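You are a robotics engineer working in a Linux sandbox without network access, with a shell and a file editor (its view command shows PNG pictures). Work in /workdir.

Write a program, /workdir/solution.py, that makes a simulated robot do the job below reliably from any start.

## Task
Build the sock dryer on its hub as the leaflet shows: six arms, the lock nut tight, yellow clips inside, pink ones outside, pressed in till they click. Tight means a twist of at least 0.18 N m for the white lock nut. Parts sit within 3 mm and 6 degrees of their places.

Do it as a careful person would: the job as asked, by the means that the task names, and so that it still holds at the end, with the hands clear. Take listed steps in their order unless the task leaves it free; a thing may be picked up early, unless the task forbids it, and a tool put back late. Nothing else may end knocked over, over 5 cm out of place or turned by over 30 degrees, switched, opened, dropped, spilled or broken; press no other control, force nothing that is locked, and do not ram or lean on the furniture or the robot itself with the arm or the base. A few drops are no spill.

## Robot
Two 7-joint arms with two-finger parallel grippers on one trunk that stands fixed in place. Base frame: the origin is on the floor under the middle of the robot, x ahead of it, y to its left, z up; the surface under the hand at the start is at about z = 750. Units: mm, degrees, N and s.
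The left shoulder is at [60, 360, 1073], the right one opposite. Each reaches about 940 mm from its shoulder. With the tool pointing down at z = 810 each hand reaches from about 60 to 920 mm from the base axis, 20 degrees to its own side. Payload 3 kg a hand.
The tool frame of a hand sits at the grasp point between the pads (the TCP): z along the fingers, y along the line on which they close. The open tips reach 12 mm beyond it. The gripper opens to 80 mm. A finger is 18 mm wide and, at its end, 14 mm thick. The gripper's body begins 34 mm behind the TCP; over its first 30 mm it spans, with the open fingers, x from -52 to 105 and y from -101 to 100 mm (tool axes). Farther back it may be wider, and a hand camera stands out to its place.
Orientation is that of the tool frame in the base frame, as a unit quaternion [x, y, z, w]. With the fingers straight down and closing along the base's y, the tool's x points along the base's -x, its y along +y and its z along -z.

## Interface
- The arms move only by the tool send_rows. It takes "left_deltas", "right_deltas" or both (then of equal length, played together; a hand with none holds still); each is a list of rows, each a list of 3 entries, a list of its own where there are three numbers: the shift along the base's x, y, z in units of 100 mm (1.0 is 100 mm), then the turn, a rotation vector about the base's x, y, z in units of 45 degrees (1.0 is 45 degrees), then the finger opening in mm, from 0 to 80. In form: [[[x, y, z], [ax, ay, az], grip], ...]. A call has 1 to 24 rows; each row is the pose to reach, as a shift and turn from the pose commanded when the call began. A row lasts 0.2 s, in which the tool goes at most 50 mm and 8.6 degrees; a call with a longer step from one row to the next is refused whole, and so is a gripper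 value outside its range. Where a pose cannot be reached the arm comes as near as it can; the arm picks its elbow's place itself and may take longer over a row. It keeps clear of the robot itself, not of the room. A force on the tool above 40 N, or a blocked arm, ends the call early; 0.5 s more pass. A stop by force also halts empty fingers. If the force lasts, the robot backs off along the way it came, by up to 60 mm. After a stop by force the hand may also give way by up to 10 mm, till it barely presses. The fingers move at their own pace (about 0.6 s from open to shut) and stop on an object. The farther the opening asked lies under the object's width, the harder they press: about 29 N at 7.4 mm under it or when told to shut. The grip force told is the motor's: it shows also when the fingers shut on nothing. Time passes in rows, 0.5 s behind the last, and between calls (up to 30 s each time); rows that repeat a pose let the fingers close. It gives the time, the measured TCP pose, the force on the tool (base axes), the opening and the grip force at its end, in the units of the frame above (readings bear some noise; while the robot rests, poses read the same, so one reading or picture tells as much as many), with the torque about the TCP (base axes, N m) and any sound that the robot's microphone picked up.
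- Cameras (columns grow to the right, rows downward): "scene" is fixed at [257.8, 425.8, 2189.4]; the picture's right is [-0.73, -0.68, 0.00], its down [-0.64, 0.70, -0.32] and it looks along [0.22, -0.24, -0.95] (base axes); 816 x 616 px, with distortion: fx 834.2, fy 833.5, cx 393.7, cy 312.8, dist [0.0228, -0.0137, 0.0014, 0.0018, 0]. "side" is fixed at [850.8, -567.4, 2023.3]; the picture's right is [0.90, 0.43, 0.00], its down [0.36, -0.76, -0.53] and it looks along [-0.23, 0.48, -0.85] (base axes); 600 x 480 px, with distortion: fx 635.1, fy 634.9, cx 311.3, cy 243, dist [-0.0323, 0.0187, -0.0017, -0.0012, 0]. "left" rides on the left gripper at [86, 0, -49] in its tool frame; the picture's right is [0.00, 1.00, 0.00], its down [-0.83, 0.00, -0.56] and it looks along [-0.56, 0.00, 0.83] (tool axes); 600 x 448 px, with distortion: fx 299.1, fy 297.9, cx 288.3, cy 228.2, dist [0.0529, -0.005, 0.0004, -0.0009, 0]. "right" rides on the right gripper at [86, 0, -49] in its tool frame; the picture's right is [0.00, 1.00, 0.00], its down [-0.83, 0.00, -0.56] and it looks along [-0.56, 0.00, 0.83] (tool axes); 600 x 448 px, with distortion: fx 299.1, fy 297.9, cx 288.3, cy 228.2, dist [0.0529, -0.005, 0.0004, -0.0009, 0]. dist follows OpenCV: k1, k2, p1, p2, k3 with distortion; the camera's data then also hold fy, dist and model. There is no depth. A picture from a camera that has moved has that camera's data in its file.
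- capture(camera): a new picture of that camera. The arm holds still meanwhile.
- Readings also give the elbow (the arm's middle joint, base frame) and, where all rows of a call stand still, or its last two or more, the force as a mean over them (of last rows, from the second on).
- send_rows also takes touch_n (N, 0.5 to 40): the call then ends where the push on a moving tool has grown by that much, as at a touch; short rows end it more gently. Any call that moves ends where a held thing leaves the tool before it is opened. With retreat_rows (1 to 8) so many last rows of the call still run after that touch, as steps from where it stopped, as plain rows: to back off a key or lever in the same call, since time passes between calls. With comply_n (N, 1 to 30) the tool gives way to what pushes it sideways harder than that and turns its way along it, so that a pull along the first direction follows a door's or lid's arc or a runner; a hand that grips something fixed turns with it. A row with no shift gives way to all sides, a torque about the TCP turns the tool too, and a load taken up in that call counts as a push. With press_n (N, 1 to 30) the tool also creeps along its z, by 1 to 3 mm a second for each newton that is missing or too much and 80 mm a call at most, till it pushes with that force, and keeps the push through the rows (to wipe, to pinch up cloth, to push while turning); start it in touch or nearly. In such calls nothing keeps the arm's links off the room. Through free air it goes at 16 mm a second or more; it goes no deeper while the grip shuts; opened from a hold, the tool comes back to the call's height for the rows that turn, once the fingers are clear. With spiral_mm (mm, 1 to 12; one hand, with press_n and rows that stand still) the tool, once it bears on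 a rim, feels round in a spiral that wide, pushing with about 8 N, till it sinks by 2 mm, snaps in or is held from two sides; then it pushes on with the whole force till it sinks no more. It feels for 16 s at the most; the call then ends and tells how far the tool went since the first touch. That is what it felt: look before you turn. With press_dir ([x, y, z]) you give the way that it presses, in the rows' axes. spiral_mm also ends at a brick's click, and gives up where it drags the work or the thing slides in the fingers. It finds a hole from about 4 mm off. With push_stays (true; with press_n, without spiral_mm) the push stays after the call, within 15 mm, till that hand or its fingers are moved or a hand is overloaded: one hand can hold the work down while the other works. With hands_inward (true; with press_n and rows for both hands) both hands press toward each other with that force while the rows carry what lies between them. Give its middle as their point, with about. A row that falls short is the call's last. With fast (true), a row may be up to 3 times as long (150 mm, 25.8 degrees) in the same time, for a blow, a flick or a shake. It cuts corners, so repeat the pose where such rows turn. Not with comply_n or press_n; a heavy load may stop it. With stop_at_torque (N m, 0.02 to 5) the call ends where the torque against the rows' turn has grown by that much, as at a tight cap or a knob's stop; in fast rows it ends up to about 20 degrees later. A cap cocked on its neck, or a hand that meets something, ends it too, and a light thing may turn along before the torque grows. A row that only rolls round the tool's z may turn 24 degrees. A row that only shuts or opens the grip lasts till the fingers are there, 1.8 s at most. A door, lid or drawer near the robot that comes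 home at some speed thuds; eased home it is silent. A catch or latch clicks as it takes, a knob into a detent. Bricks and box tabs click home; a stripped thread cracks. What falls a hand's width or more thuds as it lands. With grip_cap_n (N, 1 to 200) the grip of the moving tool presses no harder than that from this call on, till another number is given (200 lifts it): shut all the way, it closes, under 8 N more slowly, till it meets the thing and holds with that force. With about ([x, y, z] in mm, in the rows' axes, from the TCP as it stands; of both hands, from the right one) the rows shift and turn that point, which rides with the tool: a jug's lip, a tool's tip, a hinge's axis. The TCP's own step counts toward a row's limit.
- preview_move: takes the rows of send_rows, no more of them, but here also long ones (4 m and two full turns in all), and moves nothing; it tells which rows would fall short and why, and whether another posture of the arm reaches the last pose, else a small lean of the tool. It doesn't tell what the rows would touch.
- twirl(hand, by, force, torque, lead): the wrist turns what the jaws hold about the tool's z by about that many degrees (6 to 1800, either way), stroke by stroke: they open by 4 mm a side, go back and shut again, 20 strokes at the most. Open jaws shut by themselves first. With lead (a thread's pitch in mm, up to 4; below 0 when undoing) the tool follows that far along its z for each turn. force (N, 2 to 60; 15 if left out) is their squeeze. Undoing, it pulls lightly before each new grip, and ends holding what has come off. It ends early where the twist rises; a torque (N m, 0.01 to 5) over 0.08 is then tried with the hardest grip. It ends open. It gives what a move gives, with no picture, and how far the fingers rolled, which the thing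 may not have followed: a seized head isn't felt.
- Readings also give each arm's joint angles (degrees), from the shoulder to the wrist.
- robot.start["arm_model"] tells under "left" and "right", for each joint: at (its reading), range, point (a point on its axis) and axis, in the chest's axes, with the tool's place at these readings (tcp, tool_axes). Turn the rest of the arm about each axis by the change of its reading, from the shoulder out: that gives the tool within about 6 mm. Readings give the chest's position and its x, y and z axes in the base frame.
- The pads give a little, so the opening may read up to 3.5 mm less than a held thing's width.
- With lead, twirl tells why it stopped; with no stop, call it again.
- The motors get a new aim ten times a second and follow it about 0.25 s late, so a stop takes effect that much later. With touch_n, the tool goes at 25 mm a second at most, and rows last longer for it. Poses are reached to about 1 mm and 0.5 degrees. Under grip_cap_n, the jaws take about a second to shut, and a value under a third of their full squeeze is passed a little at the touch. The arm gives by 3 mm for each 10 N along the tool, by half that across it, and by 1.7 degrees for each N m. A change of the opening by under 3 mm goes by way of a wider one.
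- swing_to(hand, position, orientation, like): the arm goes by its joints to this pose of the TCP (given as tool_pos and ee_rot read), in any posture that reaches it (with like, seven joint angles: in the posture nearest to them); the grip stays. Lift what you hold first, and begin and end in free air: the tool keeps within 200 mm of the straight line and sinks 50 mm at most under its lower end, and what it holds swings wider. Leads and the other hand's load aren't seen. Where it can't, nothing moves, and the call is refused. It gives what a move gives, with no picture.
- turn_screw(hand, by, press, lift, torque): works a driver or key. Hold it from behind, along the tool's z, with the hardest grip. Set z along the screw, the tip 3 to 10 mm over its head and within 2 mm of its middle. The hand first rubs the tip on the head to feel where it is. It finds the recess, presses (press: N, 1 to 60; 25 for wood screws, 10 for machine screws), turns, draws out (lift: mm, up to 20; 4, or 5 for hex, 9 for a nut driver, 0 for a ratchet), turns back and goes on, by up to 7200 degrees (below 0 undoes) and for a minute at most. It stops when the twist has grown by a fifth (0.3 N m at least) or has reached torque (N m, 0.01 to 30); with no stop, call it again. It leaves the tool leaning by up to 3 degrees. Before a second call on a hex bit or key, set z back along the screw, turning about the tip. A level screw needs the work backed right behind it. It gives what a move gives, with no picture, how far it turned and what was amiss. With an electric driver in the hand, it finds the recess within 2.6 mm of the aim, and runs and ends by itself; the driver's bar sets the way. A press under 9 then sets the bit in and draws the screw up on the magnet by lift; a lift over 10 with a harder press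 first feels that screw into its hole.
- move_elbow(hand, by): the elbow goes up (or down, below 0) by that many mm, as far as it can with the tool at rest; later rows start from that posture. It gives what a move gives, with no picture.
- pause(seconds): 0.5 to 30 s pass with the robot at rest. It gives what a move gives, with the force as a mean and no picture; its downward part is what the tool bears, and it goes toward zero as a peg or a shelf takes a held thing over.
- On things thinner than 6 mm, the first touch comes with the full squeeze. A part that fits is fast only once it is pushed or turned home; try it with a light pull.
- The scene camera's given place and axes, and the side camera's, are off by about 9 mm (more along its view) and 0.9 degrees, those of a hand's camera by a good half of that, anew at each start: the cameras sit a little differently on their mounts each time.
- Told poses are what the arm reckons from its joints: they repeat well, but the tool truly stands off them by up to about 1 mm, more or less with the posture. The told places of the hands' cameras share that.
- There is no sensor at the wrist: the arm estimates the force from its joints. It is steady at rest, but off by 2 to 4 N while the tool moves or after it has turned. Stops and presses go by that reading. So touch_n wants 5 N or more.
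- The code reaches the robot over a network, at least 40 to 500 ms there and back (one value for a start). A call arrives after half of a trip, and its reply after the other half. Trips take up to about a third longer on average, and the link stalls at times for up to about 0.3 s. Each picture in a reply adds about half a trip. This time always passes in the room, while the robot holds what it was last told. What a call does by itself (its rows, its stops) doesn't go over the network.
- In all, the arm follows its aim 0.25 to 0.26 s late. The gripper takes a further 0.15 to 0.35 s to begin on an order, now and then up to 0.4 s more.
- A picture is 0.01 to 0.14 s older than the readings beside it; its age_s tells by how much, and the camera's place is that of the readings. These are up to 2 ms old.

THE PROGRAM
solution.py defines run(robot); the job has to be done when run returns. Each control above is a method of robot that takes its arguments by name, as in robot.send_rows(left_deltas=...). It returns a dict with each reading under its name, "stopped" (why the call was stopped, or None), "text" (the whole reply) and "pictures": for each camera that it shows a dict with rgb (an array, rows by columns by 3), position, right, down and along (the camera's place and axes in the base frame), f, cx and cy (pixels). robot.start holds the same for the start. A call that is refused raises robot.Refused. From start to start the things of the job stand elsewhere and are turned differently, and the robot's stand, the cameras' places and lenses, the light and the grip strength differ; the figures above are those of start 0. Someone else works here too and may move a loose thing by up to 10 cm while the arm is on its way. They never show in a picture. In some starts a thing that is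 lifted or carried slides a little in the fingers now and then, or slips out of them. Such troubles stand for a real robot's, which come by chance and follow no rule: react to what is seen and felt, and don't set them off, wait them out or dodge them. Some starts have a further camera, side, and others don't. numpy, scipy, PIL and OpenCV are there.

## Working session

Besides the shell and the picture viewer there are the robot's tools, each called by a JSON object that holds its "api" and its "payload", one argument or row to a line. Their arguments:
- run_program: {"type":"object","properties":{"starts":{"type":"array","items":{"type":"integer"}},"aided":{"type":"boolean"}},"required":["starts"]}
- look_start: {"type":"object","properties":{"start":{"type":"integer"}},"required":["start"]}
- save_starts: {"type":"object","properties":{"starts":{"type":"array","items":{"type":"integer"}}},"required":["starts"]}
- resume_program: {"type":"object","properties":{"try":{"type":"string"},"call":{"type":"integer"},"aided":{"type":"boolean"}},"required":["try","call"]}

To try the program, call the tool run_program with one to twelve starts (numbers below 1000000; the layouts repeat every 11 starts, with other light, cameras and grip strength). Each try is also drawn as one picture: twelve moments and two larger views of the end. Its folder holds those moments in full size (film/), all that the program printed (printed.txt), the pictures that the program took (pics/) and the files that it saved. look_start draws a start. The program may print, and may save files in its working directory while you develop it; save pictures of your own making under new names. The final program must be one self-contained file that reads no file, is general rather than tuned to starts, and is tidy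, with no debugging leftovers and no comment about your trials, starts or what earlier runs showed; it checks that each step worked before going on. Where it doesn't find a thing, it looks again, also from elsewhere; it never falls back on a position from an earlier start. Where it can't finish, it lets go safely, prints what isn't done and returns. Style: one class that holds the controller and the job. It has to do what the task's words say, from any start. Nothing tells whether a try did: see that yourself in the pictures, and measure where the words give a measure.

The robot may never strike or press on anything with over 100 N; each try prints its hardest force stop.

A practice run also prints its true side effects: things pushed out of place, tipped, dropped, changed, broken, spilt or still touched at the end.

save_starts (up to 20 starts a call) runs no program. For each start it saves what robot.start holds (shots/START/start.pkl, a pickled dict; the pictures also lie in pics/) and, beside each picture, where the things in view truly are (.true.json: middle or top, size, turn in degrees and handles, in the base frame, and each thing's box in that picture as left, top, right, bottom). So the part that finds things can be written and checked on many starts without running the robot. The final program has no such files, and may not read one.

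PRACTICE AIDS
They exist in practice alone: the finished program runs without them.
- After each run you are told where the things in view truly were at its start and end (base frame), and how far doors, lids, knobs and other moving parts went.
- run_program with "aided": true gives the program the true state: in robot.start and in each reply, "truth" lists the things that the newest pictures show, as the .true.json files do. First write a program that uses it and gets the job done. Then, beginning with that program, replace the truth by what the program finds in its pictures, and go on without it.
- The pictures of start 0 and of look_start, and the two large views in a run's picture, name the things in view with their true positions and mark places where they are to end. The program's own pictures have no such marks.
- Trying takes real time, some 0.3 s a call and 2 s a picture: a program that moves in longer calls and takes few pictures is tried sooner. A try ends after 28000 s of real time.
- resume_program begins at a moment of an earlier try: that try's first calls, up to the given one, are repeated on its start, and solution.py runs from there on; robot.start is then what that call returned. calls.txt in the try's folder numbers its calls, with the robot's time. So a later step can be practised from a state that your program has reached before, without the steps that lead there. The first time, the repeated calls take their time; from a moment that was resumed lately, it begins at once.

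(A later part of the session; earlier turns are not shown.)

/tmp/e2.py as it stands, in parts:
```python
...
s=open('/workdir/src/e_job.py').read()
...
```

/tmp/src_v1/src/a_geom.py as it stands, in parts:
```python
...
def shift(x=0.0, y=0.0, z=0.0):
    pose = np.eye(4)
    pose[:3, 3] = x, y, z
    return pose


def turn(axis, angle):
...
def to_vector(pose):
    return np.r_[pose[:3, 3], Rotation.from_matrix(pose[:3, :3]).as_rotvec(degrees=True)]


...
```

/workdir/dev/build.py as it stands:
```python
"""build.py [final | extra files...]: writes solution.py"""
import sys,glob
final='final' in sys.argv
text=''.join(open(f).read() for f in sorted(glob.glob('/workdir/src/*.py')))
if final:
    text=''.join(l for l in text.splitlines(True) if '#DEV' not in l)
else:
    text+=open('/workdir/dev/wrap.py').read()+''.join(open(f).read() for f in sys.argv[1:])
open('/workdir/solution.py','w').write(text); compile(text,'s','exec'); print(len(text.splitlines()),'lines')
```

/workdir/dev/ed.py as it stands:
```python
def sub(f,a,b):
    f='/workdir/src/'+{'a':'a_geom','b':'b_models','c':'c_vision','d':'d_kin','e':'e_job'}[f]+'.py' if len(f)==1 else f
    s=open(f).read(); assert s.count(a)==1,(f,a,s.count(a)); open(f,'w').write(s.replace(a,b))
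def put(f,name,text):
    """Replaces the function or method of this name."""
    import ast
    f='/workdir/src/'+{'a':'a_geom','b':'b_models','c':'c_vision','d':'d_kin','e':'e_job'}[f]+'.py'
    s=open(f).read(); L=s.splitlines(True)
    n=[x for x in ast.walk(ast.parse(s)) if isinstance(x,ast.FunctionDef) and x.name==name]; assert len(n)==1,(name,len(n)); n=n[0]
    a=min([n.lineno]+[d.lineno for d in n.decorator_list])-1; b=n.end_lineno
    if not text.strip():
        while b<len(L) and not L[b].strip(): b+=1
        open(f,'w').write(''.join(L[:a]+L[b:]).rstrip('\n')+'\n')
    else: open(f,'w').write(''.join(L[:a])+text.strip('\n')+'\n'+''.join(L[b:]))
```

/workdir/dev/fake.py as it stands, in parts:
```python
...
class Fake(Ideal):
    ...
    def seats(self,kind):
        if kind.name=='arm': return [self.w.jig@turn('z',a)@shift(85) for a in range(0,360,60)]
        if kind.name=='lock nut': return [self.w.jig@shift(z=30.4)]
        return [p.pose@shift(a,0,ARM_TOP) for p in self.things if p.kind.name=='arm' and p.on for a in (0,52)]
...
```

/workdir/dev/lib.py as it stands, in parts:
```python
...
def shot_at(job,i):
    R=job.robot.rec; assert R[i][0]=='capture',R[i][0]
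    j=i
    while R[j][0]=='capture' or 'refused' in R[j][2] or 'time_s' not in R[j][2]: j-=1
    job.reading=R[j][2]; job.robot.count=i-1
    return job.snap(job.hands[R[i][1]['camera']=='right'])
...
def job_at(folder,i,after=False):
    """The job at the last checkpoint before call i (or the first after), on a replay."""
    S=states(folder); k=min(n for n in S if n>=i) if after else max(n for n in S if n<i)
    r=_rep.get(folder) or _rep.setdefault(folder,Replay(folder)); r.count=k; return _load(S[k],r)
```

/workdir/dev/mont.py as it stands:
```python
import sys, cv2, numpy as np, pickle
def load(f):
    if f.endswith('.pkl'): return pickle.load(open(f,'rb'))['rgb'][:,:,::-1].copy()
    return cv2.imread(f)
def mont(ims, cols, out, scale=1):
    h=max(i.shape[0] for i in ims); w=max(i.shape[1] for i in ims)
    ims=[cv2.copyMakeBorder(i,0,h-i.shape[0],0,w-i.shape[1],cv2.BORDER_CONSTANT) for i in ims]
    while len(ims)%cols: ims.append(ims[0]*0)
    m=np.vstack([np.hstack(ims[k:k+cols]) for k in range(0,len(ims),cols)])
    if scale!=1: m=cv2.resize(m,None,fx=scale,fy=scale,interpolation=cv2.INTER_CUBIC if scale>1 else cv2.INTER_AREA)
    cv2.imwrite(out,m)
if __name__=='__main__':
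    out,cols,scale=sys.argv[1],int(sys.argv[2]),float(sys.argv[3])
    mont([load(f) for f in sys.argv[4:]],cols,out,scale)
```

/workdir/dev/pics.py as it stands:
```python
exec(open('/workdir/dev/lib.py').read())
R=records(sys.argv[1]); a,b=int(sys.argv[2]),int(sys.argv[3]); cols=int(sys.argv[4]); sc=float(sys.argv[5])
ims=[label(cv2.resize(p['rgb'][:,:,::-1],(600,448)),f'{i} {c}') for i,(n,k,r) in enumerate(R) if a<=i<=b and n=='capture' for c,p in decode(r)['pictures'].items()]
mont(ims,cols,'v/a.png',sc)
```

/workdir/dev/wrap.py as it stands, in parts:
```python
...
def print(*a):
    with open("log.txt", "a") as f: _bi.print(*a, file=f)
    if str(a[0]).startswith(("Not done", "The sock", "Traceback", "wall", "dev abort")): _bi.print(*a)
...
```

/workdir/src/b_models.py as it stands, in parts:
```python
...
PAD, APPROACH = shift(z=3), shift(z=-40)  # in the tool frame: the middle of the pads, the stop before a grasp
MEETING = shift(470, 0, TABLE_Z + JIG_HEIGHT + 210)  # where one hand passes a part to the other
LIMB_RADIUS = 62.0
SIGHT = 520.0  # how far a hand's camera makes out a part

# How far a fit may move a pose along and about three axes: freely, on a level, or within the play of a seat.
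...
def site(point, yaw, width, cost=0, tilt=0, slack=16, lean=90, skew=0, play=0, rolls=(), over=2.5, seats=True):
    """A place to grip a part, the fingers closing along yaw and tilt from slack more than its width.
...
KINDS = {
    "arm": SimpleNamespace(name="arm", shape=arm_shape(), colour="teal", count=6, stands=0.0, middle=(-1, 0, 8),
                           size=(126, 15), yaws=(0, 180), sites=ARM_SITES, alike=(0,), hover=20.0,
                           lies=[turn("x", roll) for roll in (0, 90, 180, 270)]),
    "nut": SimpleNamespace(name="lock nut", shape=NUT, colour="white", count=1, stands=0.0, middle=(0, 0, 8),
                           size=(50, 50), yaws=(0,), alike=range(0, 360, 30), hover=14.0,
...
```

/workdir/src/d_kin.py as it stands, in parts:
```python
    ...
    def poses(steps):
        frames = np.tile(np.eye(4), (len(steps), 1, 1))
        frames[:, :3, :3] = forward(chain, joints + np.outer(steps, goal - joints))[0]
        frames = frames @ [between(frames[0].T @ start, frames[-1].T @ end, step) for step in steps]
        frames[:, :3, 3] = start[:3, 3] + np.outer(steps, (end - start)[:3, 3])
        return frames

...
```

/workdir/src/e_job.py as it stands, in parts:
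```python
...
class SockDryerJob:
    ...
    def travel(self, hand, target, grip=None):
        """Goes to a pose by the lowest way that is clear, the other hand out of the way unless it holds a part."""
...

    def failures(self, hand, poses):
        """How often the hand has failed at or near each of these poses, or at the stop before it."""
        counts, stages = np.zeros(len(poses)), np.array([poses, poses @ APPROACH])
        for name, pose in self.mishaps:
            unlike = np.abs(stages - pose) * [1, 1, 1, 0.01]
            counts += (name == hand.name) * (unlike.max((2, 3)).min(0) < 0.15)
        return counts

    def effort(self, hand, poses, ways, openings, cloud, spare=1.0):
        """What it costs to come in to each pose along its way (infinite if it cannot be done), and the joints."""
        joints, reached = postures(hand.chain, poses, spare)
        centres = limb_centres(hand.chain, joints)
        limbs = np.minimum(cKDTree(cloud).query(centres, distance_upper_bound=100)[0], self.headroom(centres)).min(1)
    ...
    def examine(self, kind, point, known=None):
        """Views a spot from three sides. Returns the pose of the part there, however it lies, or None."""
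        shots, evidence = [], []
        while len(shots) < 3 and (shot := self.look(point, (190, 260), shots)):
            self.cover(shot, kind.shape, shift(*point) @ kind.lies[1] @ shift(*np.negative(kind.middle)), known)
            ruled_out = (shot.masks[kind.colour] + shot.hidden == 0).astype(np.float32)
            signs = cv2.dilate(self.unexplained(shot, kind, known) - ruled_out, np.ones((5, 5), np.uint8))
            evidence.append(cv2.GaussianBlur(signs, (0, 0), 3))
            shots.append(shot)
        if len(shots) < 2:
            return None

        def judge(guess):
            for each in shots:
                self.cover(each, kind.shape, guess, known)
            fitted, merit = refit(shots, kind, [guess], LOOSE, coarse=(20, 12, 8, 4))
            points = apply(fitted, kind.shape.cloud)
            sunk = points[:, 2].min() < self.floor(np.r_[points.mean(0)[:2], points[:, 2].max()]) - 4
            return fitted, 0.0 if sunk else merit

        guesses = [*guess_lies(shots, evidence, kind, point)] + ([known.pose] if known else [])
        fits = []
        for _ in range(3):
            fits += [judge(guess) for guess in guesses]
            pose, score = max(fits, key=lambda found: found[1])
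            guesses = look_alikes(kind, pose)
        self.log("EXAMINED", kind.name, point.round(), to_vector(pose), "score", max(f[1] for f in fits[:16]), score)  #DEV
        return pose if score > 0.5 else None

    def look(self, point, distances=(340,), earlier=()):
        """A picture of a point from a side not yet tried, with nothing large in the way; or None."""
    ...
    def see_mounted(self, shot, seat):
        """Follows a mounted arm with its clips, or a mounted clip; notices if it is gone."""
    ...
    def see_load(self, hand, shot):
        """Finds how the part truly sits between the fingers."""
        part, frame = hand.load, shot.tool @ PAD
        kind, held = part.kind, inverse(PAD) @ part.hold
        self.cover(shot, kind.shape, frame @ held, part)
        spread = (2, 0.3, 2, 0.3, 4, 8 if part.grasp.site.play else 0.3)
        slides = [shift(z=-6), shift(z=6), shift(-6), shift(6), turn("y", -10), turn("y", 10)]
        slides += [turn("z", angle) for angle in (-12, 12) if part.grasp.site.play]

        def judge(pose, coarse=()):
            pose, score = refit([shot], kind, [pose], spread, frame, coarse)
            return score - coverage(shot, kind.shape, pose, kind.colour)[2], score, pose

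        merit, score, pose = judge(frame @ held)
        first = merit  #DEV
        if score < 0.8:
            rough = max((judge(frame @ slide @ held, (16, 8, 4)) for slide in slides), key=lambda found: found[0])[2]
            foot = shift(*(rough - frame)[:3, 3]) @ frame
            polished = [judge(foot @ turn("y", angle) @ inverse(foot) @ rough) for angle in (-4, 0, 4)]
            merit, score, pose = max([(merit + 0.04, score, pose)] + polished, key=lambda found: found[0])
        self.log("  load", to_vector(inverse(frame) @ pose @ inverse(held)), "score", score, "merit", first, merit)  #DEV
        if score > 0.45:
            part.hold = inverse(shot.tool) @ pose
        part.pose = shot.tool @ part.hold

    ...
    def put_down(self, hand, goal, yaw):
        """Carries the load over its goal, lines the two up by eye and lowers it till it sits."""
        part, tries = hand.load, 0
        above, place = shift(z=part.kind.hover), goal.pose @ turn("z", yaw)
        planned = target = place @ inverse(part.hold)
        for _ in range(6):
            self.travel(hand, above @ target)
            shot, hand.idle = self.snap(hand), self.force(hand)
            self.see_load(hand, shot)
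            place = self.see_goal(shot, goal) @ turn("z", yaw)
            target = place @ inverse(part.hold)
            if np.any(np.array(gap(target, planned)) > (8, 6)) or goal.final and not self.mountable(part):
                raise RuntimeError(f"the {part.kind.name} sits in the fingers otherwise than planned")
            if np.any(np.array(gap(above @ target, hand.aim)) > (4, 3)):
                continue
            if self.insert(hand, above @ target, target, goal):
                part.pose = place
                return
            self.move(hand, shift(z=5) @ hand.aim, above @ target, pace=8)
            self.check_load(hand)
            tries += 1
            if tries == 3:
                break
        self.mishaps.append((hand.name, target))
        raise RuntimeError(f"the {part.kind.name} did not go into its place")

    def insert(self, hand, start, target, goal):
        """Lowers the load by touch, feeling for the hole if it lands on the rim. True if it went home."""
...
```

```bash
cd /workdir; grep -n "abort" dev/wrap.py; cat dev/brief.sh; grep -v "  seen\|found\|  hub" runs/032_start78/log.txt | tail -60 | cut -c1-260
```

```text
10:    if str(a[0]).startswith(("Not done", "The sock", "Traceback", "wall", "dev abort")): _bi.print(*a)
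37:    if self.reading["time_s"] > _LIMIT["time"] or _seen["idle"] > _LIMIT["idle"] or _LIMIT["stop"] and _LIMIT["stop"](self, n): raise _Abort("dev abort at %d mounted" % n)
#!/bin/bash
# brief.sh RUN : the notable lines of a run
for d in "$@"; do echo "== $d"; grep -E "Planning anew|While clear|STAGED|EXAMINED|HAND OVER|LAY DOWN|untangle|SHOVE|STRAIGHTEN|swing|Not done|is built|abort|Traceback|Error|REST|since the first|40 N|crack|elbow|wall|blocked|left the" $d/log.txt | cut -c1-${W:-150} | uniq; done
[241 723s]   insert [ 1.89 -0.65 20.05] F [  5.9   6.5 -13.8] 
    [242] send_rows:  | the right tool went since the first touch: [2.0, 4.3, 0.0]
[242 740s]   insert [ 3.89  4.15 19.95] F [-0.1  4.5 -7.9] 
Planning anew: the pink clip did not go into its place.
[243 742s]   to seat [639. 120.] cost 12
    [244] send_rows: stopped in row 7 (right hand): the held thing left the tool | heard: pop
Planning anew: the pink clip slipped out of the right hand.
[246 746s] look [641.  11. 828.] [0, 0, 0, 1]
[253 764s] EXAMINED pink clip [654.   6. 840.] [ 666.81   -8.52  834.16   36.7  -105.02 -102.99] score 0.7 0.7
[253 764s] PICK pink clip left [ 667.   -9.  834.   37. -105. -103.] site (0, 0, 43) [1. 0. 0.] lean 24 twist 0 cost 67
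[255 776s]   hover [ 0.36  0.26  0.15  0.03 -0.   -0.06] d 141.32 known True
    [256] send_rows: stopped in row 7 (left hand): the force on the tool changed by as much as was asked | 
Planning anew: the fingers met something on their way in.
[257 781s] PICK pink clip right [ 667.   -8.  834.   37. -105. -103.] site (0, 0, 43) [1. 0. 0.] lean 24 twist 0 cost 75
[260 795s]   hover [-0.37  0.87  0.18  0.13 -0.01  0.3 ] d 119.67 known True
    [261] send_rows: stopped in row 7 (right hand): the force on the tool changed by as much as was asked | 
Planning anew: the fingers met something on their way in.
[262 799s] PICK pink clip right [ 666.   -8.  834.   36. -105. -103.] site (0, 0, 43) [1. 0. 0.] lean 24 twist 0 cost 70
[265 810s]   hover [-0.37  0.79 -0.18 -0.08  0.    0.18] d 143.63 known True
    [266] send_rows: stopped in row 7 (right hand): the force on the tool changed by as much as was asked | 
Planning anew: the fingers met something on their way in.
[267 814s] PICK pink clip right [ 666.   -8.  834.   36. -105. -103.] site (0, 0, 43) [1. 0. 0.] lean 34 twist 0 cost 80
[270 825s]   hover [ 0.16  0.72 -0.09 -0.08  0.   -0.11] d 117.25 known True
    [271] send_rows: stopped in row 6 (right hand): the force on the tool changed by as much as was asked | 
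Planning anew: the fingers met something on their way in.
[272 829s] PICK pink clip right [ 666.   -9.  834.   36. -105. -103.] site (0, 0, 43) [1. 0. 0.] lean 34 twist 0 cost 81
[275 840s]   hover [-0.22  0.21 -0.16 -0.04  0.    0.07] d 142.78 known True
    [276] send_rows: stopped in row 6 (right hand): the force on the tool changed by as much as was asked | 
Planning anew: the fingers met something on their way in.
[277 844s] PICK pink clip right [ 666.   -9.  834.   36. -105. -103.] site (0, 0, 43) [1. 0. 0.] lean 24 twist 0 cost 113
[280 856s]   hover [-0.54 -0.07  0.24 -0.02  0.   -0.05] d 120.37 known True
    [281] send_rows: stopped in row 7 (right hand): the force on the tool changed by as much as was asked | 
Planning anew: the fingers met something on their way in.
[282 860s] PICK pink clip right [ 666.   -8.  834.   36. -105. -103.] site (0, 0, 43) [1. 0. 0.] lean 24 twist 0 cost 114
[285 871s]   hover [-0.32  0.29 -0.15 -0.04  0.    0.09] d 144.6 known True
    [286] send_rows: stopped in row 6 (right hand): the force on the tool passed its limit at 40 N (the readings are from after the stop) | 
Planning anew: the fingers met something on their way in.
[287 875s] PICK pink clip left [ 666.   -9.  834.   36. -105. -103.] site (0, 0, 43) [1. 0. 0.] lean 24 twist 0 cost 121
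[288 885s] elbow right [[-25.0, -59.0, 0.0, 142.0, 0.0, 97.0, -25.0], [21.0, -67.0, -22.0, 140.0, -21.0, 104.0, 7.0]] [ 27.7  219.8   41.03]
[291 891s]   hover [ 0.49  0.26  0.21  0.21 -0.01 -0.48] d 141.2 known True
    [292] send_rows: stopped in row 7 (left hand): the force on the tool changed by as much as was asked | 
Planning anew: the fingers met something on their way in.
[293 895s] PICK pink clip right [ 667.   -8.  834.   37. -105. -103.] site (0, 0, 43) [1. 0. 0.] lean 34 twist 0 cost 133
[296 909s]   hover [-0.05  0.72  0.05  0.23 -0.01  0.33] d 117.06 known True
    [297] send_rows: stopped in row 6 (right hand): the force on the tool changed by as much as was asked | 
Planning anew: the fingers met something on their way in.
[298 914s] PICK pink clip right [ 666.   -8.  834.   36. -105. -103.] site (0, 0, 43) [1. 0. 0.] lean 34 twist 0 cost 125
[301 924s]   hover [-0.45  0.26 -0.31 -0.04  0.    0.06] d 143.3 known True
    [302] send_rows: stopped in row 6 (right hand): the force on the tool changed by as much as was asked | 
Planning anew: the fingers met something on their way in.
[303 929s] PICK pink clip right [ 666.   -9.  834.   36. -105. -103.] site (0, 0, 43) [1. 0. 0.] lean 24 twist 0 cost 158
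[306 940s]   hover [ 0.12 -0.02 -0.06 -0.04  0.   -0.08] d 120.12 known True
    [307] send_rows: stopped in row 7 (right hand): the force on the tool changed by as much as was asked | 
Planning anew: the fingers met something on their way in.
[308 945s] PICK pink clip right [ 666.   -9.  834.   36. -105. -103.] site (0, 0, 43) [1. 0. 0.] lean 24 twist 0 cost 157
[311 957s]   hover [ 0.06  0.19  0.02 -0.06  0.    0.12] d 144.73 known True
    [312] send_rows: stopped in row 7 (right hand): the force on the tool changed by as much as was asked | 
Planning anew: the fingers met something on their way in.
dev abort at 17 mounted
wall 1610 cpu 104
```

```bash
cd /workdir; awk '/^\[22[0-9] /{p=1} /^\[246 /{p=0} p' runs/032_start78/log.txt | cut -c1-220; python3 dev/pics.py runs/032_start78 224 266 4 0.7
```

```text
[220 653s]   seen pink clip [  -0.29    0.49    0.   -179.76] score 0.74 view 1.0 col 0.95
[220 653s] PICK pink clip right [ 612. -295.  766.   -0.   -0.   21.] site (0, 0, 38) [0. 1. 0.] lean 0 twist 0 cost 12
[222 658s]   hover [-0.19  0.03  0.    0.   -0.    0.62] d 138.75 known True
[223 662s]   grip 11.8 33.3 [-0.8 -2.   0.3] [-0.22  0.12  0.25  0.3   0.29 -0.1 ]
[224 664s]   to seat [639. -19.] cost 15
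[226 669s]   load [ 1.35  0.69 13.19 -0.36  1.19  0.08] score 0.34 merit -0.02 0.28
[226 669s]   seen arm [-1.48 -1.08  0.   -1.26] score 0.44 view 0.48 col 0.59
    [227] send_rows: stopped in row 3 (right hand): the force on the tool passed its limit at 42 N (the readings are from after the stop) | 
Planning anew: the right hand did not get through: stopped in row 3 (right hand): the force on the tool passed its limit at 42 N (the readings are from after the stop); the commanded pose is now the measured one.
[228 673s]   to seat [639. -19.] cost 0
    [229] send_rows:  | heard: snap
[230 674s]   load [-1.11  0.34 12.88  0.16  4.06 -0.07] score 0.4 merit 0.0 0.31
[230 674s]   seen arm [-0.95 -1.5   0.   -1.19] score 0.35 view 0.38 col 0.52
    [231] send_rows: stopped in row 7 (right hand): the force on the tool changed by as much as was asked | 
[231 677s]   insert [-0.11 -0.05 20.05] F [-1.8 -0.5 -5. ] 
    [232] send_rows:  | the right tool went since the first touch: [3.2, 1.0, 0.1]
[232 694s]   insert [ 3.19  0.95 19.85] F [-3.9  3.8  1.2] 
[235 697s]   load [-2.15  0.23 12.6   0.25  5.77 -0.09] score 0.36 merit 0.01 0.26
[235 697s]   seen arm [ 0.61 -1.96 -0.   -1.63] score 0.35 view 0.38 col 0.53
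    [236] send_rows: stopped in row 6 (right hand): the force on the tool changed by as much as was asked | 
[236 700s]   insert [ 0.89 -1.85 19.95] F [  3.3   1.5 -12.3] 
    [237] send_rows:  | the right tool went since the first touch: [1.4, 4.6, 0.0]
[237 717s]   insert [ 2.19  3.35 19.65] F [ 3.  -1.1 -3.4] 
[240 720s]   load [-1.67  0.   13.37 -0.01  3.24 -0.01] score 0.41 merit 0.03 0.32
[240 720s]   seen arm [ 0.31 -0.75  0.   -0.4 ] score 0.37 view 0.38 col 0.54
    [241] send_rows: stopped in row 6 (right hand): the force on the tool changed by as much as was asked | 
[241 723s]   insert [ 1.89 -0.65 20.05] F [  5.9   6.5 -13.8] 
    [242] send_rows:  | the right tool went since the first touch: [2.0, 4.3, 0.0]
[242 740s]   insert [ 3.89  4.15 19.95] F [-0.1  4.5 -7.9] 
Planning anew: the pink clip did not go into its place.
[243 742s]   to seat [639. 120.] cost 12
    [244] send_rows: stopped in row 7 (right hand): the held thing left the tool | heard: pop
Planning anew: the pink clip slipped out of the right hand.
```

View /workdir/v/a.png

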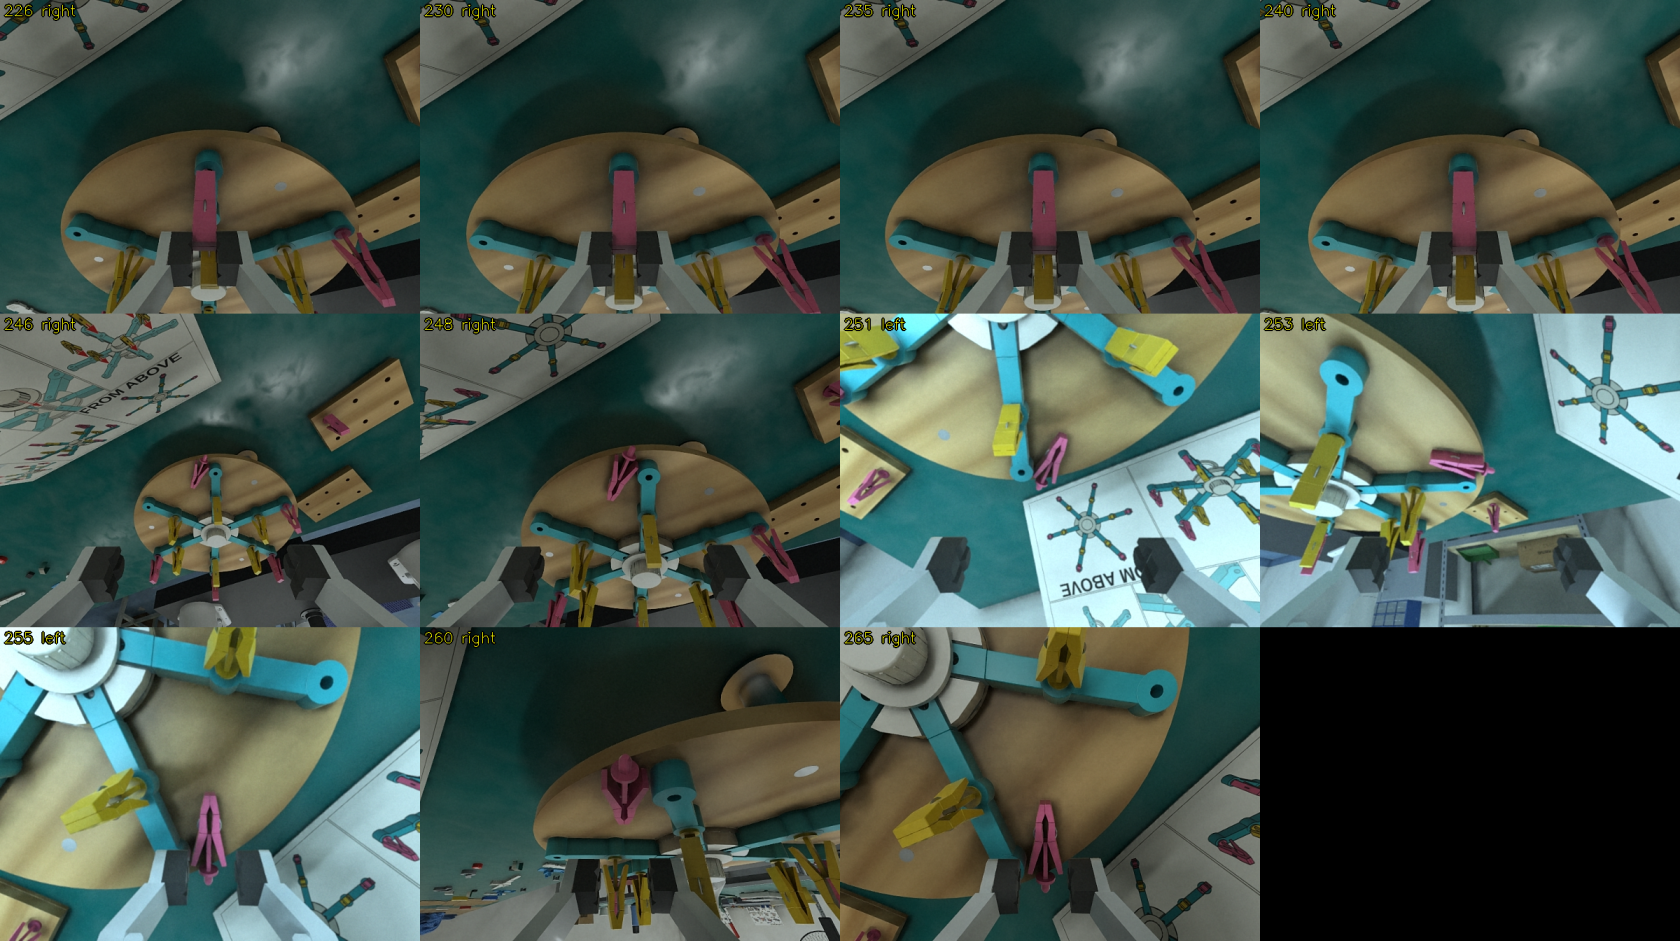

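```bash
cd /workdir; python3 - <<'E'
import glob,re,numpy as np
R=[]
for f in sorted(glob.glob('runs/0[1-3]*/log.txt')):
    if f[5:8] in('022','023','010','011'): continue
    for l in open(f):
        m=re.match(r'\[(\d+) .*load \[(.*)\] score (\S+)',l)
        if m:
            v=np.array(m[2].split(),float)
            R.append(v)
            if np.abs(v[:3]).max()>4 or np.abs(v[3:]).max()>8 or float(m[3])<0.5: print(f[5:-8],m[1],v,m[3])
print(len(R))
E
cat > dev/t34.py <<'E'
exec(open('/workdir/dev/lib.py').read())
job=job_at('runs/032_start78',258)
print([to_vector(s.part.pose)[[0,1,5]] for s in job.seats[:6]], to_vector(job.jig))
for i in (255,265,248,251,253):
    job=job_at('runs/032_start78',258); s=shot_at(job,i); job.see_mounted(s,min(job.seats[:6],key=lambda s:np.linalg.norm(s.part.pose[:2,3]-(594,10))))
E
python3 dev/t34.py
```

```text
012_start1 174 [ 0.28 -0.15  0.   -0.4  -0.72  0.28] 0.37
012_start1 270 [-2.55 -0.06 -0.55 -0.05 -2.8   0.21] 0.35
012_start1 279 [-5.1   0.09 -1.13  0.2   4.65  0.07] 0.79
012_start6 214 [ 0.83 -0.2   0.63  0.16  2.14  0.26] 0.47
012_start9 227 [-2.31  0.14  1.5  -0.3   1.19 -0.06] 0.48
012_start9 295 [-1.72 -0.42  1.11 -0.04 -7.65  0.51] 0.18
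012_start9 304 [-5.24 -0.09  1.73 -0.02  7.55 -0.03] 0.74
013_start18 39 [ 1.64  0.22  2.1   0.07 12.07 -0.26] 0.83
013_start18 247 [-1.44  0.09  6.32  0.15 -0.95 -0.03] 0.72
013_start18 286 [-1.99  0.75 -0.39 -0.57  8.19  0.64] 0.2
013_start18 295 [-5.4   0.17 -0.19  0.13  9.82  0.02] 0.79
013_start21 207 [0.04 0.15 4.21 0.1  0.   0.19] 0.76
013_start24 102 [-0.56 -0.02 -0.3   0.02  0.38 -0.1 ] 0.46
013_start26 224 [-0.41 -0.04  6.37 -0.13 -4.15 -0.24] 0.56
013_start27 100 [-1.55 -1.41  6.07  0.48  3.29 -0.37] 0.22
015_start32 86 [-0.89  0.23 11.31 -0.09 -0.25 -0.18] 0.53
015_start37 273 [ 2.04  0.05  5.2   0.39 -0.3   0.21] 0.73
015_start38 137 [  7.17  -0.33  -8.81   0.2  -11.89  -0.04] 0.26
015_start38 170 [-0.18  0.06  0.26  0.5   0.96  0.13] 0.49
015_start38 249 [-1.43 -0.06  4.75  0.65  0.88  0.51] 0.58
015_start40 37 [ 2.270e+00  2.000e-01  2.630e+00  1.000e-02  1.136e+01 -6.000e-02] 0.81
016_start44 48 [ 0.41  0.03  0.21  0.03 -0.26  0.2 ] 0.39
016_start46 67 [  0.48   0.16   4.75   0.06 -13.02   0.13] 0.86
016_start46 104 [-1.91  0.25  0.16  0.1   0.12  0.09] 0.45
016_start47 223 [-2.25 -0.02  2.71 -0.07  9.8  -0.06] 0.8
016_start47 225 [ 1.91  0.02 -1.07 -0.02 -9.42 -0.18] 0.77
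016_start49 36 [5.65 0.22 0.15 0.26 1.11 0.55] 0.74
016_start49 101 [ 2.14 -0.35 -6.44  0.29 -2.95 -0.22] 0.39
016_start49 219 [-0.32  0.1  -0.1   0.   -0.23  0.13] 0.49
016_start57 104 [ 0.01  0.09 -0.02 -0.13 -0.1  -0.33] 0.41
019_start55 241 [ 0.21  0.16 -0.76 -0.34  0.55  0.55] 0.48
019_start60 36 [5.38 0.21 0.5  0.16 0.28 0.53] 0.8
019_start60 104 [ 2.62 -0.4  -3.32  0.37 -3.31 -0.27] 0.33
019_start62 38 [ 1.68  0.04  1.43 -0.04 12.59 -0.16] 0.8
019_start64 129 [-1.03  0.3   4.53  0.26  2.56  0.05] 0.8
032_start1080 112 [-0.27  0.15  0.29 -0.14 -0.31 -0.26] 0.41
032_start22 48 [-5.    0.23 -0.4  -0.08 -0.39  0.73] 0.75
032_start22 241 [-1.46  0.03  0.82 -0.08  2.31  0.22] 0.45
032_start78 226 [ 1.35  0.69 13.19 -0.36  1.19  0.08] 0.34
032_start78 230 [-1.11  0.34 12.88  0.16  4.06 -0.07] 0.4
032_start78 235 [-2.15  0.23 12.6   0.25  5.77 -0.09] 0.36
032_start78 240 [-1.670e+00  0.000e+00  1.337e+01 -1.000e-02  3.240e+00 -1.000e-02] 0.41
1252
[array([594.04,  93.45,  30.41]), array([518.7 , 135.29,  91.04]), array([445.72,  92.4 , 150.29]), array([ 446.81,    7.63, -150.61]), array([520.45, -34.4 , -90.89]), array([594.2 ,   7.66, -30.26])] [520.37  50.21 828.     0.     0.    29.89]
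[255]   seen arm [ 0.52  1.24 -0.    2.  ] score 0.73 view 0.5 col 0.87
[265]   seen arm [-0.76  1.38 -0.    1.42] score 0.68 view 0.54 col 0.88
[248]   seen arm [-0.3   0.89 -0.    1.86] score 0.7 view 0.69 col 0.9
[251]   seen arm [0.13 1.64 0.   1.18] score 0.45 view 0.69 col 0.85
[253]   seen arm [-0.09  1.3  -0.    2.17] score 0.85 view 0.63 col 0.93
```

```bash
cd /workdir; python3 - <<'E'
import sys; sys.path.insert(0,'dev')
from ed import *
put('e','failures','''
    def failures(self, hand, poses):
        """How often the hand has failed at each of these poses, or at the stop before it.

        A failure of either hand with only the fingers placed alike counts a little less."""
        counts, stages = np.zeros(len(poses)), np.array([poses, poses @ APPROACH])
        for name, pose in self.mishaps:
            unlike = np.abs(stages - pose) * [1, 1, 1, 0.01]
            fingers = (unlike[0, :, :, 3].max(1) < 0.06) & (np.abs(poses[:, :3, 1] @ pose[:3, 1]) > 0.97)
            counts += np.maximum((name == hand.name) * (unlike.max((2, 3)).min(0) < 0.15), 0.75 * fingers)
        return counts
''')
sub('e','''        slides = [shift(z=-6), shift(z=6), shift(-6), shift(6), turn("y", -10), turn("y", 10)]
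        slides += [turn("z", angle) for angle in (-12, 12) if part.grasp.site.play]
''','''        slides = [shift(z=-6), shift(z=6), shift(-6), shift(6), turn("y", -10), turn("y", 10)]
        slides += [shift(*-drop * frame[2, :3] * [1, 0, 1]) for drop in (0.6 * SLIDE, SLIDE)]
        slides += [turn("z", angle) for angle in (-12, 12) if part.grasp.site.play]
''')
sub('e','''        for _ in range(6):
            self.travel(hand, above @ target)
''','''        for higher in [SLIDE] + [0] * 6:
            self.travel(hand, shift(z=higher) @ above @ target)
''')
sub('e','''        while len(shots) < 3 and (shot := self.look(point, (190, 260), shots)):
''','''        while len(shots) < 3 and (shot := self.look(point, (190, 260), shots)):
            for seat in self.seats:
                if seat.kind is KINDS["arm"] and seat.part and np.linalg.norm(seat.part.pose[:3, 3] - point) < 90:
                    self.see_mounted(shot, seat)
''')
sub('b','''LIMB_RADIUS = 62.0
''','''LIMB_RADIUS = 62.0
SLIDE = 20.0  # how far a part can slide down between the fingers and still be held
''')
E
cat > dev/t34.py <<'E'
exec(open('/workdir/dev/lib.py').read())
for a in sys.argv[1:]:
    r,i=a.split(':'); i=int(i); r='runs/'+r
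    job=job_at(r,i,True); hand=job.hands[job.robot.rec[i][1]['camera']=='right']
    if not hand.load: print(a,'no load'); continue
    s=shot_at(job,i); job.see_load(hand,s)
E
python3 dev/t34.py 032_start78:226 032_start78:230 032_start78:235; cat dev/mkstate.py; cut -d' ' -f1 runs/032_start78/states.txt | tr '\n' ' '; sed -n 25,45p dev/wrap.py
```

```text
[226]   load [-0.46  0.62 22.65 -1.32 -4.84  0.17] score 0.67 merit -0.02 0.67
[230]   load [-0.01  0.22 21.58 -0.16 -4.64  0.08] score 0.7 merit 0.0 0.69
[235]   load [-0.59  0.11 23.39  0.05 -6.19  0.06] score 0.73 merit 0.01 0.73
"""mkstate.py RUN CALL: writes dev/x_go.py, which goes on from that checkpoint"""
import sys
S={int(l.split()[0]):l.split()[1] for l in open(sys.argv[1]+'/states.txt')}
open('/workdir/dev/x_go.py','w').write('''
def _run(robot):
    job = _load(%r, robot); job.reading = {**job.reading, **robot.start}
    job.build()
'''%S[int(sys.argv[2])])
0 30 40 50 60 70 80 91 93 114 116 126 136 146 156 166 176 178 188 199 210 220 228 243 244 257 262 267 272 277 282 287 293 298 303 308 313     return _b64.b64encode(_zlib.compress(f.getvalue())).decode()
def _load(text, robot):
    class U(_pickle.Unpickler):
        def persistent_load(self, k): return _shared()[k]
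    job = SockDryerJob.__new__(SockDryerJob); vars(job).update(U(_io.BytesIO(_zlib.decompress(_b64.b64decode(text)))).load())
    job.robot = robot
    return job
_seen = dict(best=0, idle=0)
def _checkpoint(self):
    with open("states.txt", "a") as f: f.write("%d %s\n" % (self.robot.count, _dump(self)))
    n = sum(s.part is not None for s in self.seats) + self.corrections
    _seen.update(idle=0 if n > _seen["best"] else _seen["idle"] + 1, best=max(n, _seen["best"]))
    if self.reading["time_s"] > _LIMIT["time"] or _seen["idle"] > _LIMIT["idle"] or _LIMIT["stop"] and _LIMIT["stop"](self, n): raise _Abort("dev abort at %d mounted" % n)
SockDryerJob.log, SockDryerJob.checkpoint = _log, _checkpoint
class Recorder:
    def __init__(self, robot):
        self._r, self.start, self.Refused, self.count = robot, robot.start, robot.Refused, 0
        self._f = open("record.pk", "wb"); self._put("start", {}, robot.start)
    def _put(self, name, kw, r):
        r = dict(r)
        r["pictures"] = {c: {**p, "rgb": cv2.imencode(".png", np.ascontiguousarray(p["rgb"]), [cv2.IMWRITE_PNG_COMPRESSION, 1])[1]} for c, p in (r.get("pictures") or {}).items()}
```

```bash
cd /workdir; grep -n "_LIMIT =" dev/wrap.py; sed -i 's/_LIMIT = dict(\(.*\)idle=[0-9]*/_LIMIT = dict(\1idle=25/' dev/wrap.py; grep -n "_LIMIT =" dev/wrap.py; python3 dev/mkstate.py runs/032_start78 220; python3 dev/build.py dev/x_go.py
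```

```text
6:_LIMIT = dict(time=3000, idle=14, stop=None)
6:_LIMIT = dict(time=3000, idle=25, stop=None)
2121 lines
```

{"api": "resume_program", "payload": {
  "try": "032_start78",
  "call": 220
}}

```text
start 78: the program ran to its end; ended at 753 s after 42 calls; force stops 0; side effects: none; picture: runs/033_start78/film.png
truly, at the start (base frame, mm): teal dryer arm middle [369.0, 258.0, 758.0], turned -160.0 degrees; teal dryer arm middle [422.0, 348.0, 758.0], turned 20.0 degrees; teal dryer arm middle [411.0, 448.0, 758.0], turned 150.0 degrees; teal dryer arm middle [515.0, 320.0, 758.0], turned 92.0 degrees; teal dryer arm middle [655.0, 272.0, 758.0], turned 9.0 degrees; teal dryer arm middle [643.0, 393.0, 758.0], turned 43.0 degrees; yellow swivel clip middle [373.0, -143.0, 788.0], turned 2.0 degrees; yellow swivel clip middle [387.0, -186.0, 788.0], turned 13.0 degrees; yellow swivel clip middle [400.0, -229.0, 788.0], turned 24.0 degrees; yellow swivel clip middle [417.0, -129.0, 788.0], turned 5.0 degrees; yellow swivel clip middle [431.0, -172.0, 788.0], turned 16.0 degrees; yellow swivel clip middle [444.0, -215.0, 788.0], turned 27.0 degrees; pink swivel clip middle [549.0, -216.0, 788.0], turned -3.0 degrees; pink swivel clip middle [558.0, -260.0, 788.0], turned 8.0 degrees; pink swivel clip middle [567.0, -304.0, 788.0], turned 19.0 degrees; pink swivel clip middle [594.0, -207.0, 788.0], turned 0.0 degrees
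truly, at the end (base frame, mm): teal dryer arm middle [447.0, 9.0, 836.0], turned -151.0 degrees; teal dryer arm middle [593.0, 8.0, 836.0], turned -31.0 degrees; teal dryer arm middle [447.0, 93.0, 836.0], turned 150.0 degrees; teal dryer arm middle [520.0, 135.0, 836.0], turned 90.0 degrees; teal dryer arm middle [520.0, -34.0, 836.0], turned -90.0 degrees; teal dryer arm middle [593.0, 92.0, 836.0], turned 30.0 degrees; yellow swivel clip middle [446.0, 93.0, 867.0], turned -30.0 degrees; yellow swivel clip middle [594.0, 93.0, 867.0], turned 29.0 degrees; yellow swivel clip middle [520.0, -35.0, 867.0], turned 89.0 degrees; yellow swivel clip middle [593.0, 7.0, 867.0], turned -31.0 degrees; yellow swivel clip middle [446.0, 8.0, 867.0], turned 29.0 degrees; yellow swivel clip middle [520.0, 135.0, 867.0], turned 91.0 degrees; pink swivel clip middle [401.0, -17.0, 867.0], turned 29.0 degrees; pink swivel clip middle [401.0, 119.0, 867.0], turned 150.0 degrees; pink swivel clip middle [519.0, -87.0, 867.0], turned 89.0 degrees; pink swivel clip middle [639.0, 119.0, 867.0], turned 30.0 degrees
The sock dryer is built.
wall 167 cpu 7
```

```bash
cd /workdir; grep -v "seen yellow\|seen pink" runs/033_start78/log.txt | head -40 | cut -c1-200; python3 dev/mkstate.py runs/032_start78 244; python3 dev/build.py dev/x_go.py
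```

```text
[0 654s] PICK pink clip right [ 612. -295.  766.   -0.   -0.   21.] site (0, 0, 38) [0. 1. 0.] lean 0 twist 0 cost 12
[2 658s]   hover [-0.22  0.08  0.    0.   -0.    0.5 ] d 138.84 known True
[3 662s]   grip 11.8 33.0 [-1.5 -2.   1.7] [-0.66 -0.12  0.05  0.07  0.25  0.01]
[4 664s]   to seat [639. -19.] cost 15
[6 669s]   load [ 2.14 -0.4  23.17  0.99 -2.97 -0.09] score 0.7 merit -0.02 0.68
[6 669s]   seen arm [-1.59 -1.41  0.   -1.09] score 0.82 view 0.31 col 0.93
Planning anew: the pink clip sits in the fingers otherwise than planned.
[6 669s]   to seat [638. -18.] cost 0
[8 671s]   load [-0.18  0.09  0.13  0.13  0.15 -0.  ] score 0.71 merit 0.7 0.74
[8 671s]   seen arm [-1.53 -1.38  0.   -1.06] score 0.91 view 0.39 col 0.96
[10 673s]   load [-0.1   0.02  0.06  0.06  0.28  0.01] score 0.67 merit 0.66 0.7
[10 673s]   seen arm [-1.67 -1.22  0.   -0.83] score 0.88 view 0.38 col 0.92
    [11] send_rows: stopped in row 11 (right hand): the force on the tool changed by as much as was asked | 
[11 677s]   insert [0.15 0.49 5.73] F [-3.6  1.5 -1.8] 
    [12] send_rows: stopped in row 3 (right hand): it sank and bears again, or is held from two sides | the right tool went since the first touch: [-1.6, 3.2, -8.5]
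[12 684s]   insert [-1.15  4.09 -2.97] F [-3.8  0.6  0.5] 
[13 686s]   insert [-0.15  4.59 -3.77] F [-7.  -2.9 15.8] 
[16 689s]   load [-1.17  0.04  0.11 -1.05  1.12  0.08] score 0.7 merit 0.62 0.7
[16 689s]   seen arm [-0.3  -2.56  0.   -1.89] score 0.7 view 0.33 col 0.91
[18 691s]   load [ 0.4  -0.08 -0.02 -0.14 -0.04  0.  ] score 0.72 merit 0.68 0.72
[18 691s]   seen arm [-0.15 -2.25 -0.   -2.21] score 0.86 view 0.36 col 0.94
    [19] send_rows: stopped in row 11 (right hand): the force on the tool changed by as much as was asked | 
[19 695s]   insert [-0.01  0.68  5.32] F [ 3.6  2.2 -0.3] 
    [20] send_rows: stopped in row 3 (right hand): it sank and bears again, or is held from two sides | the right tool went since the first touch: [-3.1, -0.7, -8.6] | heard: snap
[20 704s]   insert [-2.71 -0.02 -3.28] F [2.7 1.3 1.7] snap
[23 708s] PICK pink clip left [ 594. -207.  766.   -0.    0.  179.] site (0, 0, 38) [0. 1. 0.] lean 0 twist 0 cost 23
[27 721s]   hover [ 0.44 -0.5   0.    0.   -0.   -0.9 ] d 135.48 known True
[28 725s]   grip 11.8 33.4 [-1.3  0.1  1.5] [ 0.05 -0.64  0.    0.23 -0.    0.12]
[29 727s]   to seat [639. 120.] cost 23
[31 731s]   load [-0.69  0.09  0.44  0.05 -0.16  0.12] score 0.8 merit 0.8 0.84
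[31 731s]   seen arm [-0.64 -1.14  0.   -1.86] score 0.27 view 0.42 col 0.9
[33 733s]   load [ 0.2   0.   -0.13  0.14  0.    0.06] score 0.8 merit 0.8 0.8
[33 733s]   seen arm [-0.13 -1.64  0.   -1.96] score 0.21 view 0.4 col 0.83
    [34] send_rows: stopped in row 9 (left hand): the force on the tool changed by as much as was asked | 
[34 736s]   insert [-0.02  0.14  9.18] F [ 3.  -2.3  0.4] 
    [35] send_rows: stopped in row 3 (left hand): it sank and bears again, or is held from two sides | the left tool went since the first touch: [0.0, -0.4, -8.6] | heard: snap
[35 738s]   insert [-0.12 -0.76  0.08] F [ 2.3 -1.6 -1.5] snap
[40 744s]   hub [ 0.28 -0.08  1.5 ] score 0.82 view 0.22
[40 744s]   yaw 0.39
[40 744s]   seen arm [ 0.03  0.21 -0.    0.03] score 0.73 view 0.43 col 0.93
2121 lines
```

{"api": "resume_program", "payload": {
  "try": "032_start78",
  "call": 244
}}

```text
start 78: the program ran to its end; ended at 1630 s after 538 calls; force stops 2, the hardest at 55 N; side effects: none; picture: runs/034_start78/film.png
truly, at the start (base frame, mm): teal dryer arm middle [369.0, 258.0, 758.0], turned -160.0 degrees; teal dryer arm middle [422.0, 348.0, 758.0], turned 20.0 degrees; teal dryer arm middle [411.0, 448.0, 758.0], turned 150.0 degrees; teal dryer arm middle [515.0, 320.0, 758.0], turned 92.0 degrees; teal dryer arm middle [655.0, 272.0, 758.0], turned 9.0 degrees; teal dryer arm middle [643.0, 393.0, 758.0], turned 43.0 degrees; yellow swivel clip middle [373.0, -143.0, 788.0], turned 2.0 degrees; yellow swivel clip middle [387.0, -186.0, 788.0], turned 13.0 degrees; yellow swivel clip middle [400.0, -229.0, 788.0], turned 24.0 degrees; yellow swivel clip middle [417.0, -129.0, 788.0], turned 5.0 degrees; yellow swivel clip middle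 [431.0, -172.0, 788.0], turned 16.0 degrees; yellow swivel clip middle [444.0, -215.0, 788.0], turned 27.0 degrees; pink swivel clip middle [549.0, -216.0, 788.0], turned -3.0 degrees; pink swivel clip middle [558.0, -260.0, 788.0], turned 8.0 degrees; pink swivel clip middle [567.0, -304.0, 788.0], turned 19.0 degrees; pink swivel clip middle [594.0, -207.0, 788.0], turned 0.0 degrees
truly, at the end (base frame, mm): teal dryer arm middle [439.0, 22.0, 848.0], turned -170.0 degrees; teal dryer arm middle [575.0, -28.0, 848.0], turned -52.0 degrees; teal dryer arm middle [467.0, 102.0, 848.0], turned 130.0 degrees; teal dryer arm middle [550.0, 116.0, 848.0], turned 70.0 degrees; teal dryer arm middle [493.0, -42.0, 848.0], turned -110.0 degrees; teal dryer arm middle [605.0, 51.0, 848.0], turned 9.0 degrees; yellow swivel clip middle [467.0, 103.0, 878.0], turned -50.0 degrees; yellow swivel clip middle [605.0, 51.0, 879.0], turned 9.0 degrees; yellow swivel clip middle [492.0, -42.0, 878.0], turned 69.0 degrees; yellow swivel clip middle [576.0, -29.0, 879.0], turned -52.0 degrees; yellow swivel clip middle [438.0, 22.0, 878.0], turned 10.0 degrees; yellow swivel clip middle [551.0, 117.0, 878.0], turned 71.0 degrees; pink swivel clip middle [387.0, 13.0, 878.0], turned 10.0 degrees; pink swivel clip middle [434.0, 142.0, 878.0], turned 130.0 degrees; pink swivel clip middle [474.0, -91.0, 878.0], turned 69.0 degrees; pink swivel clip middle [594.0, -207.0, 788.0], turned 0.0 degrees
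Not done: 1 x pink clip not mounted.
wall 2019 cpu 85
```

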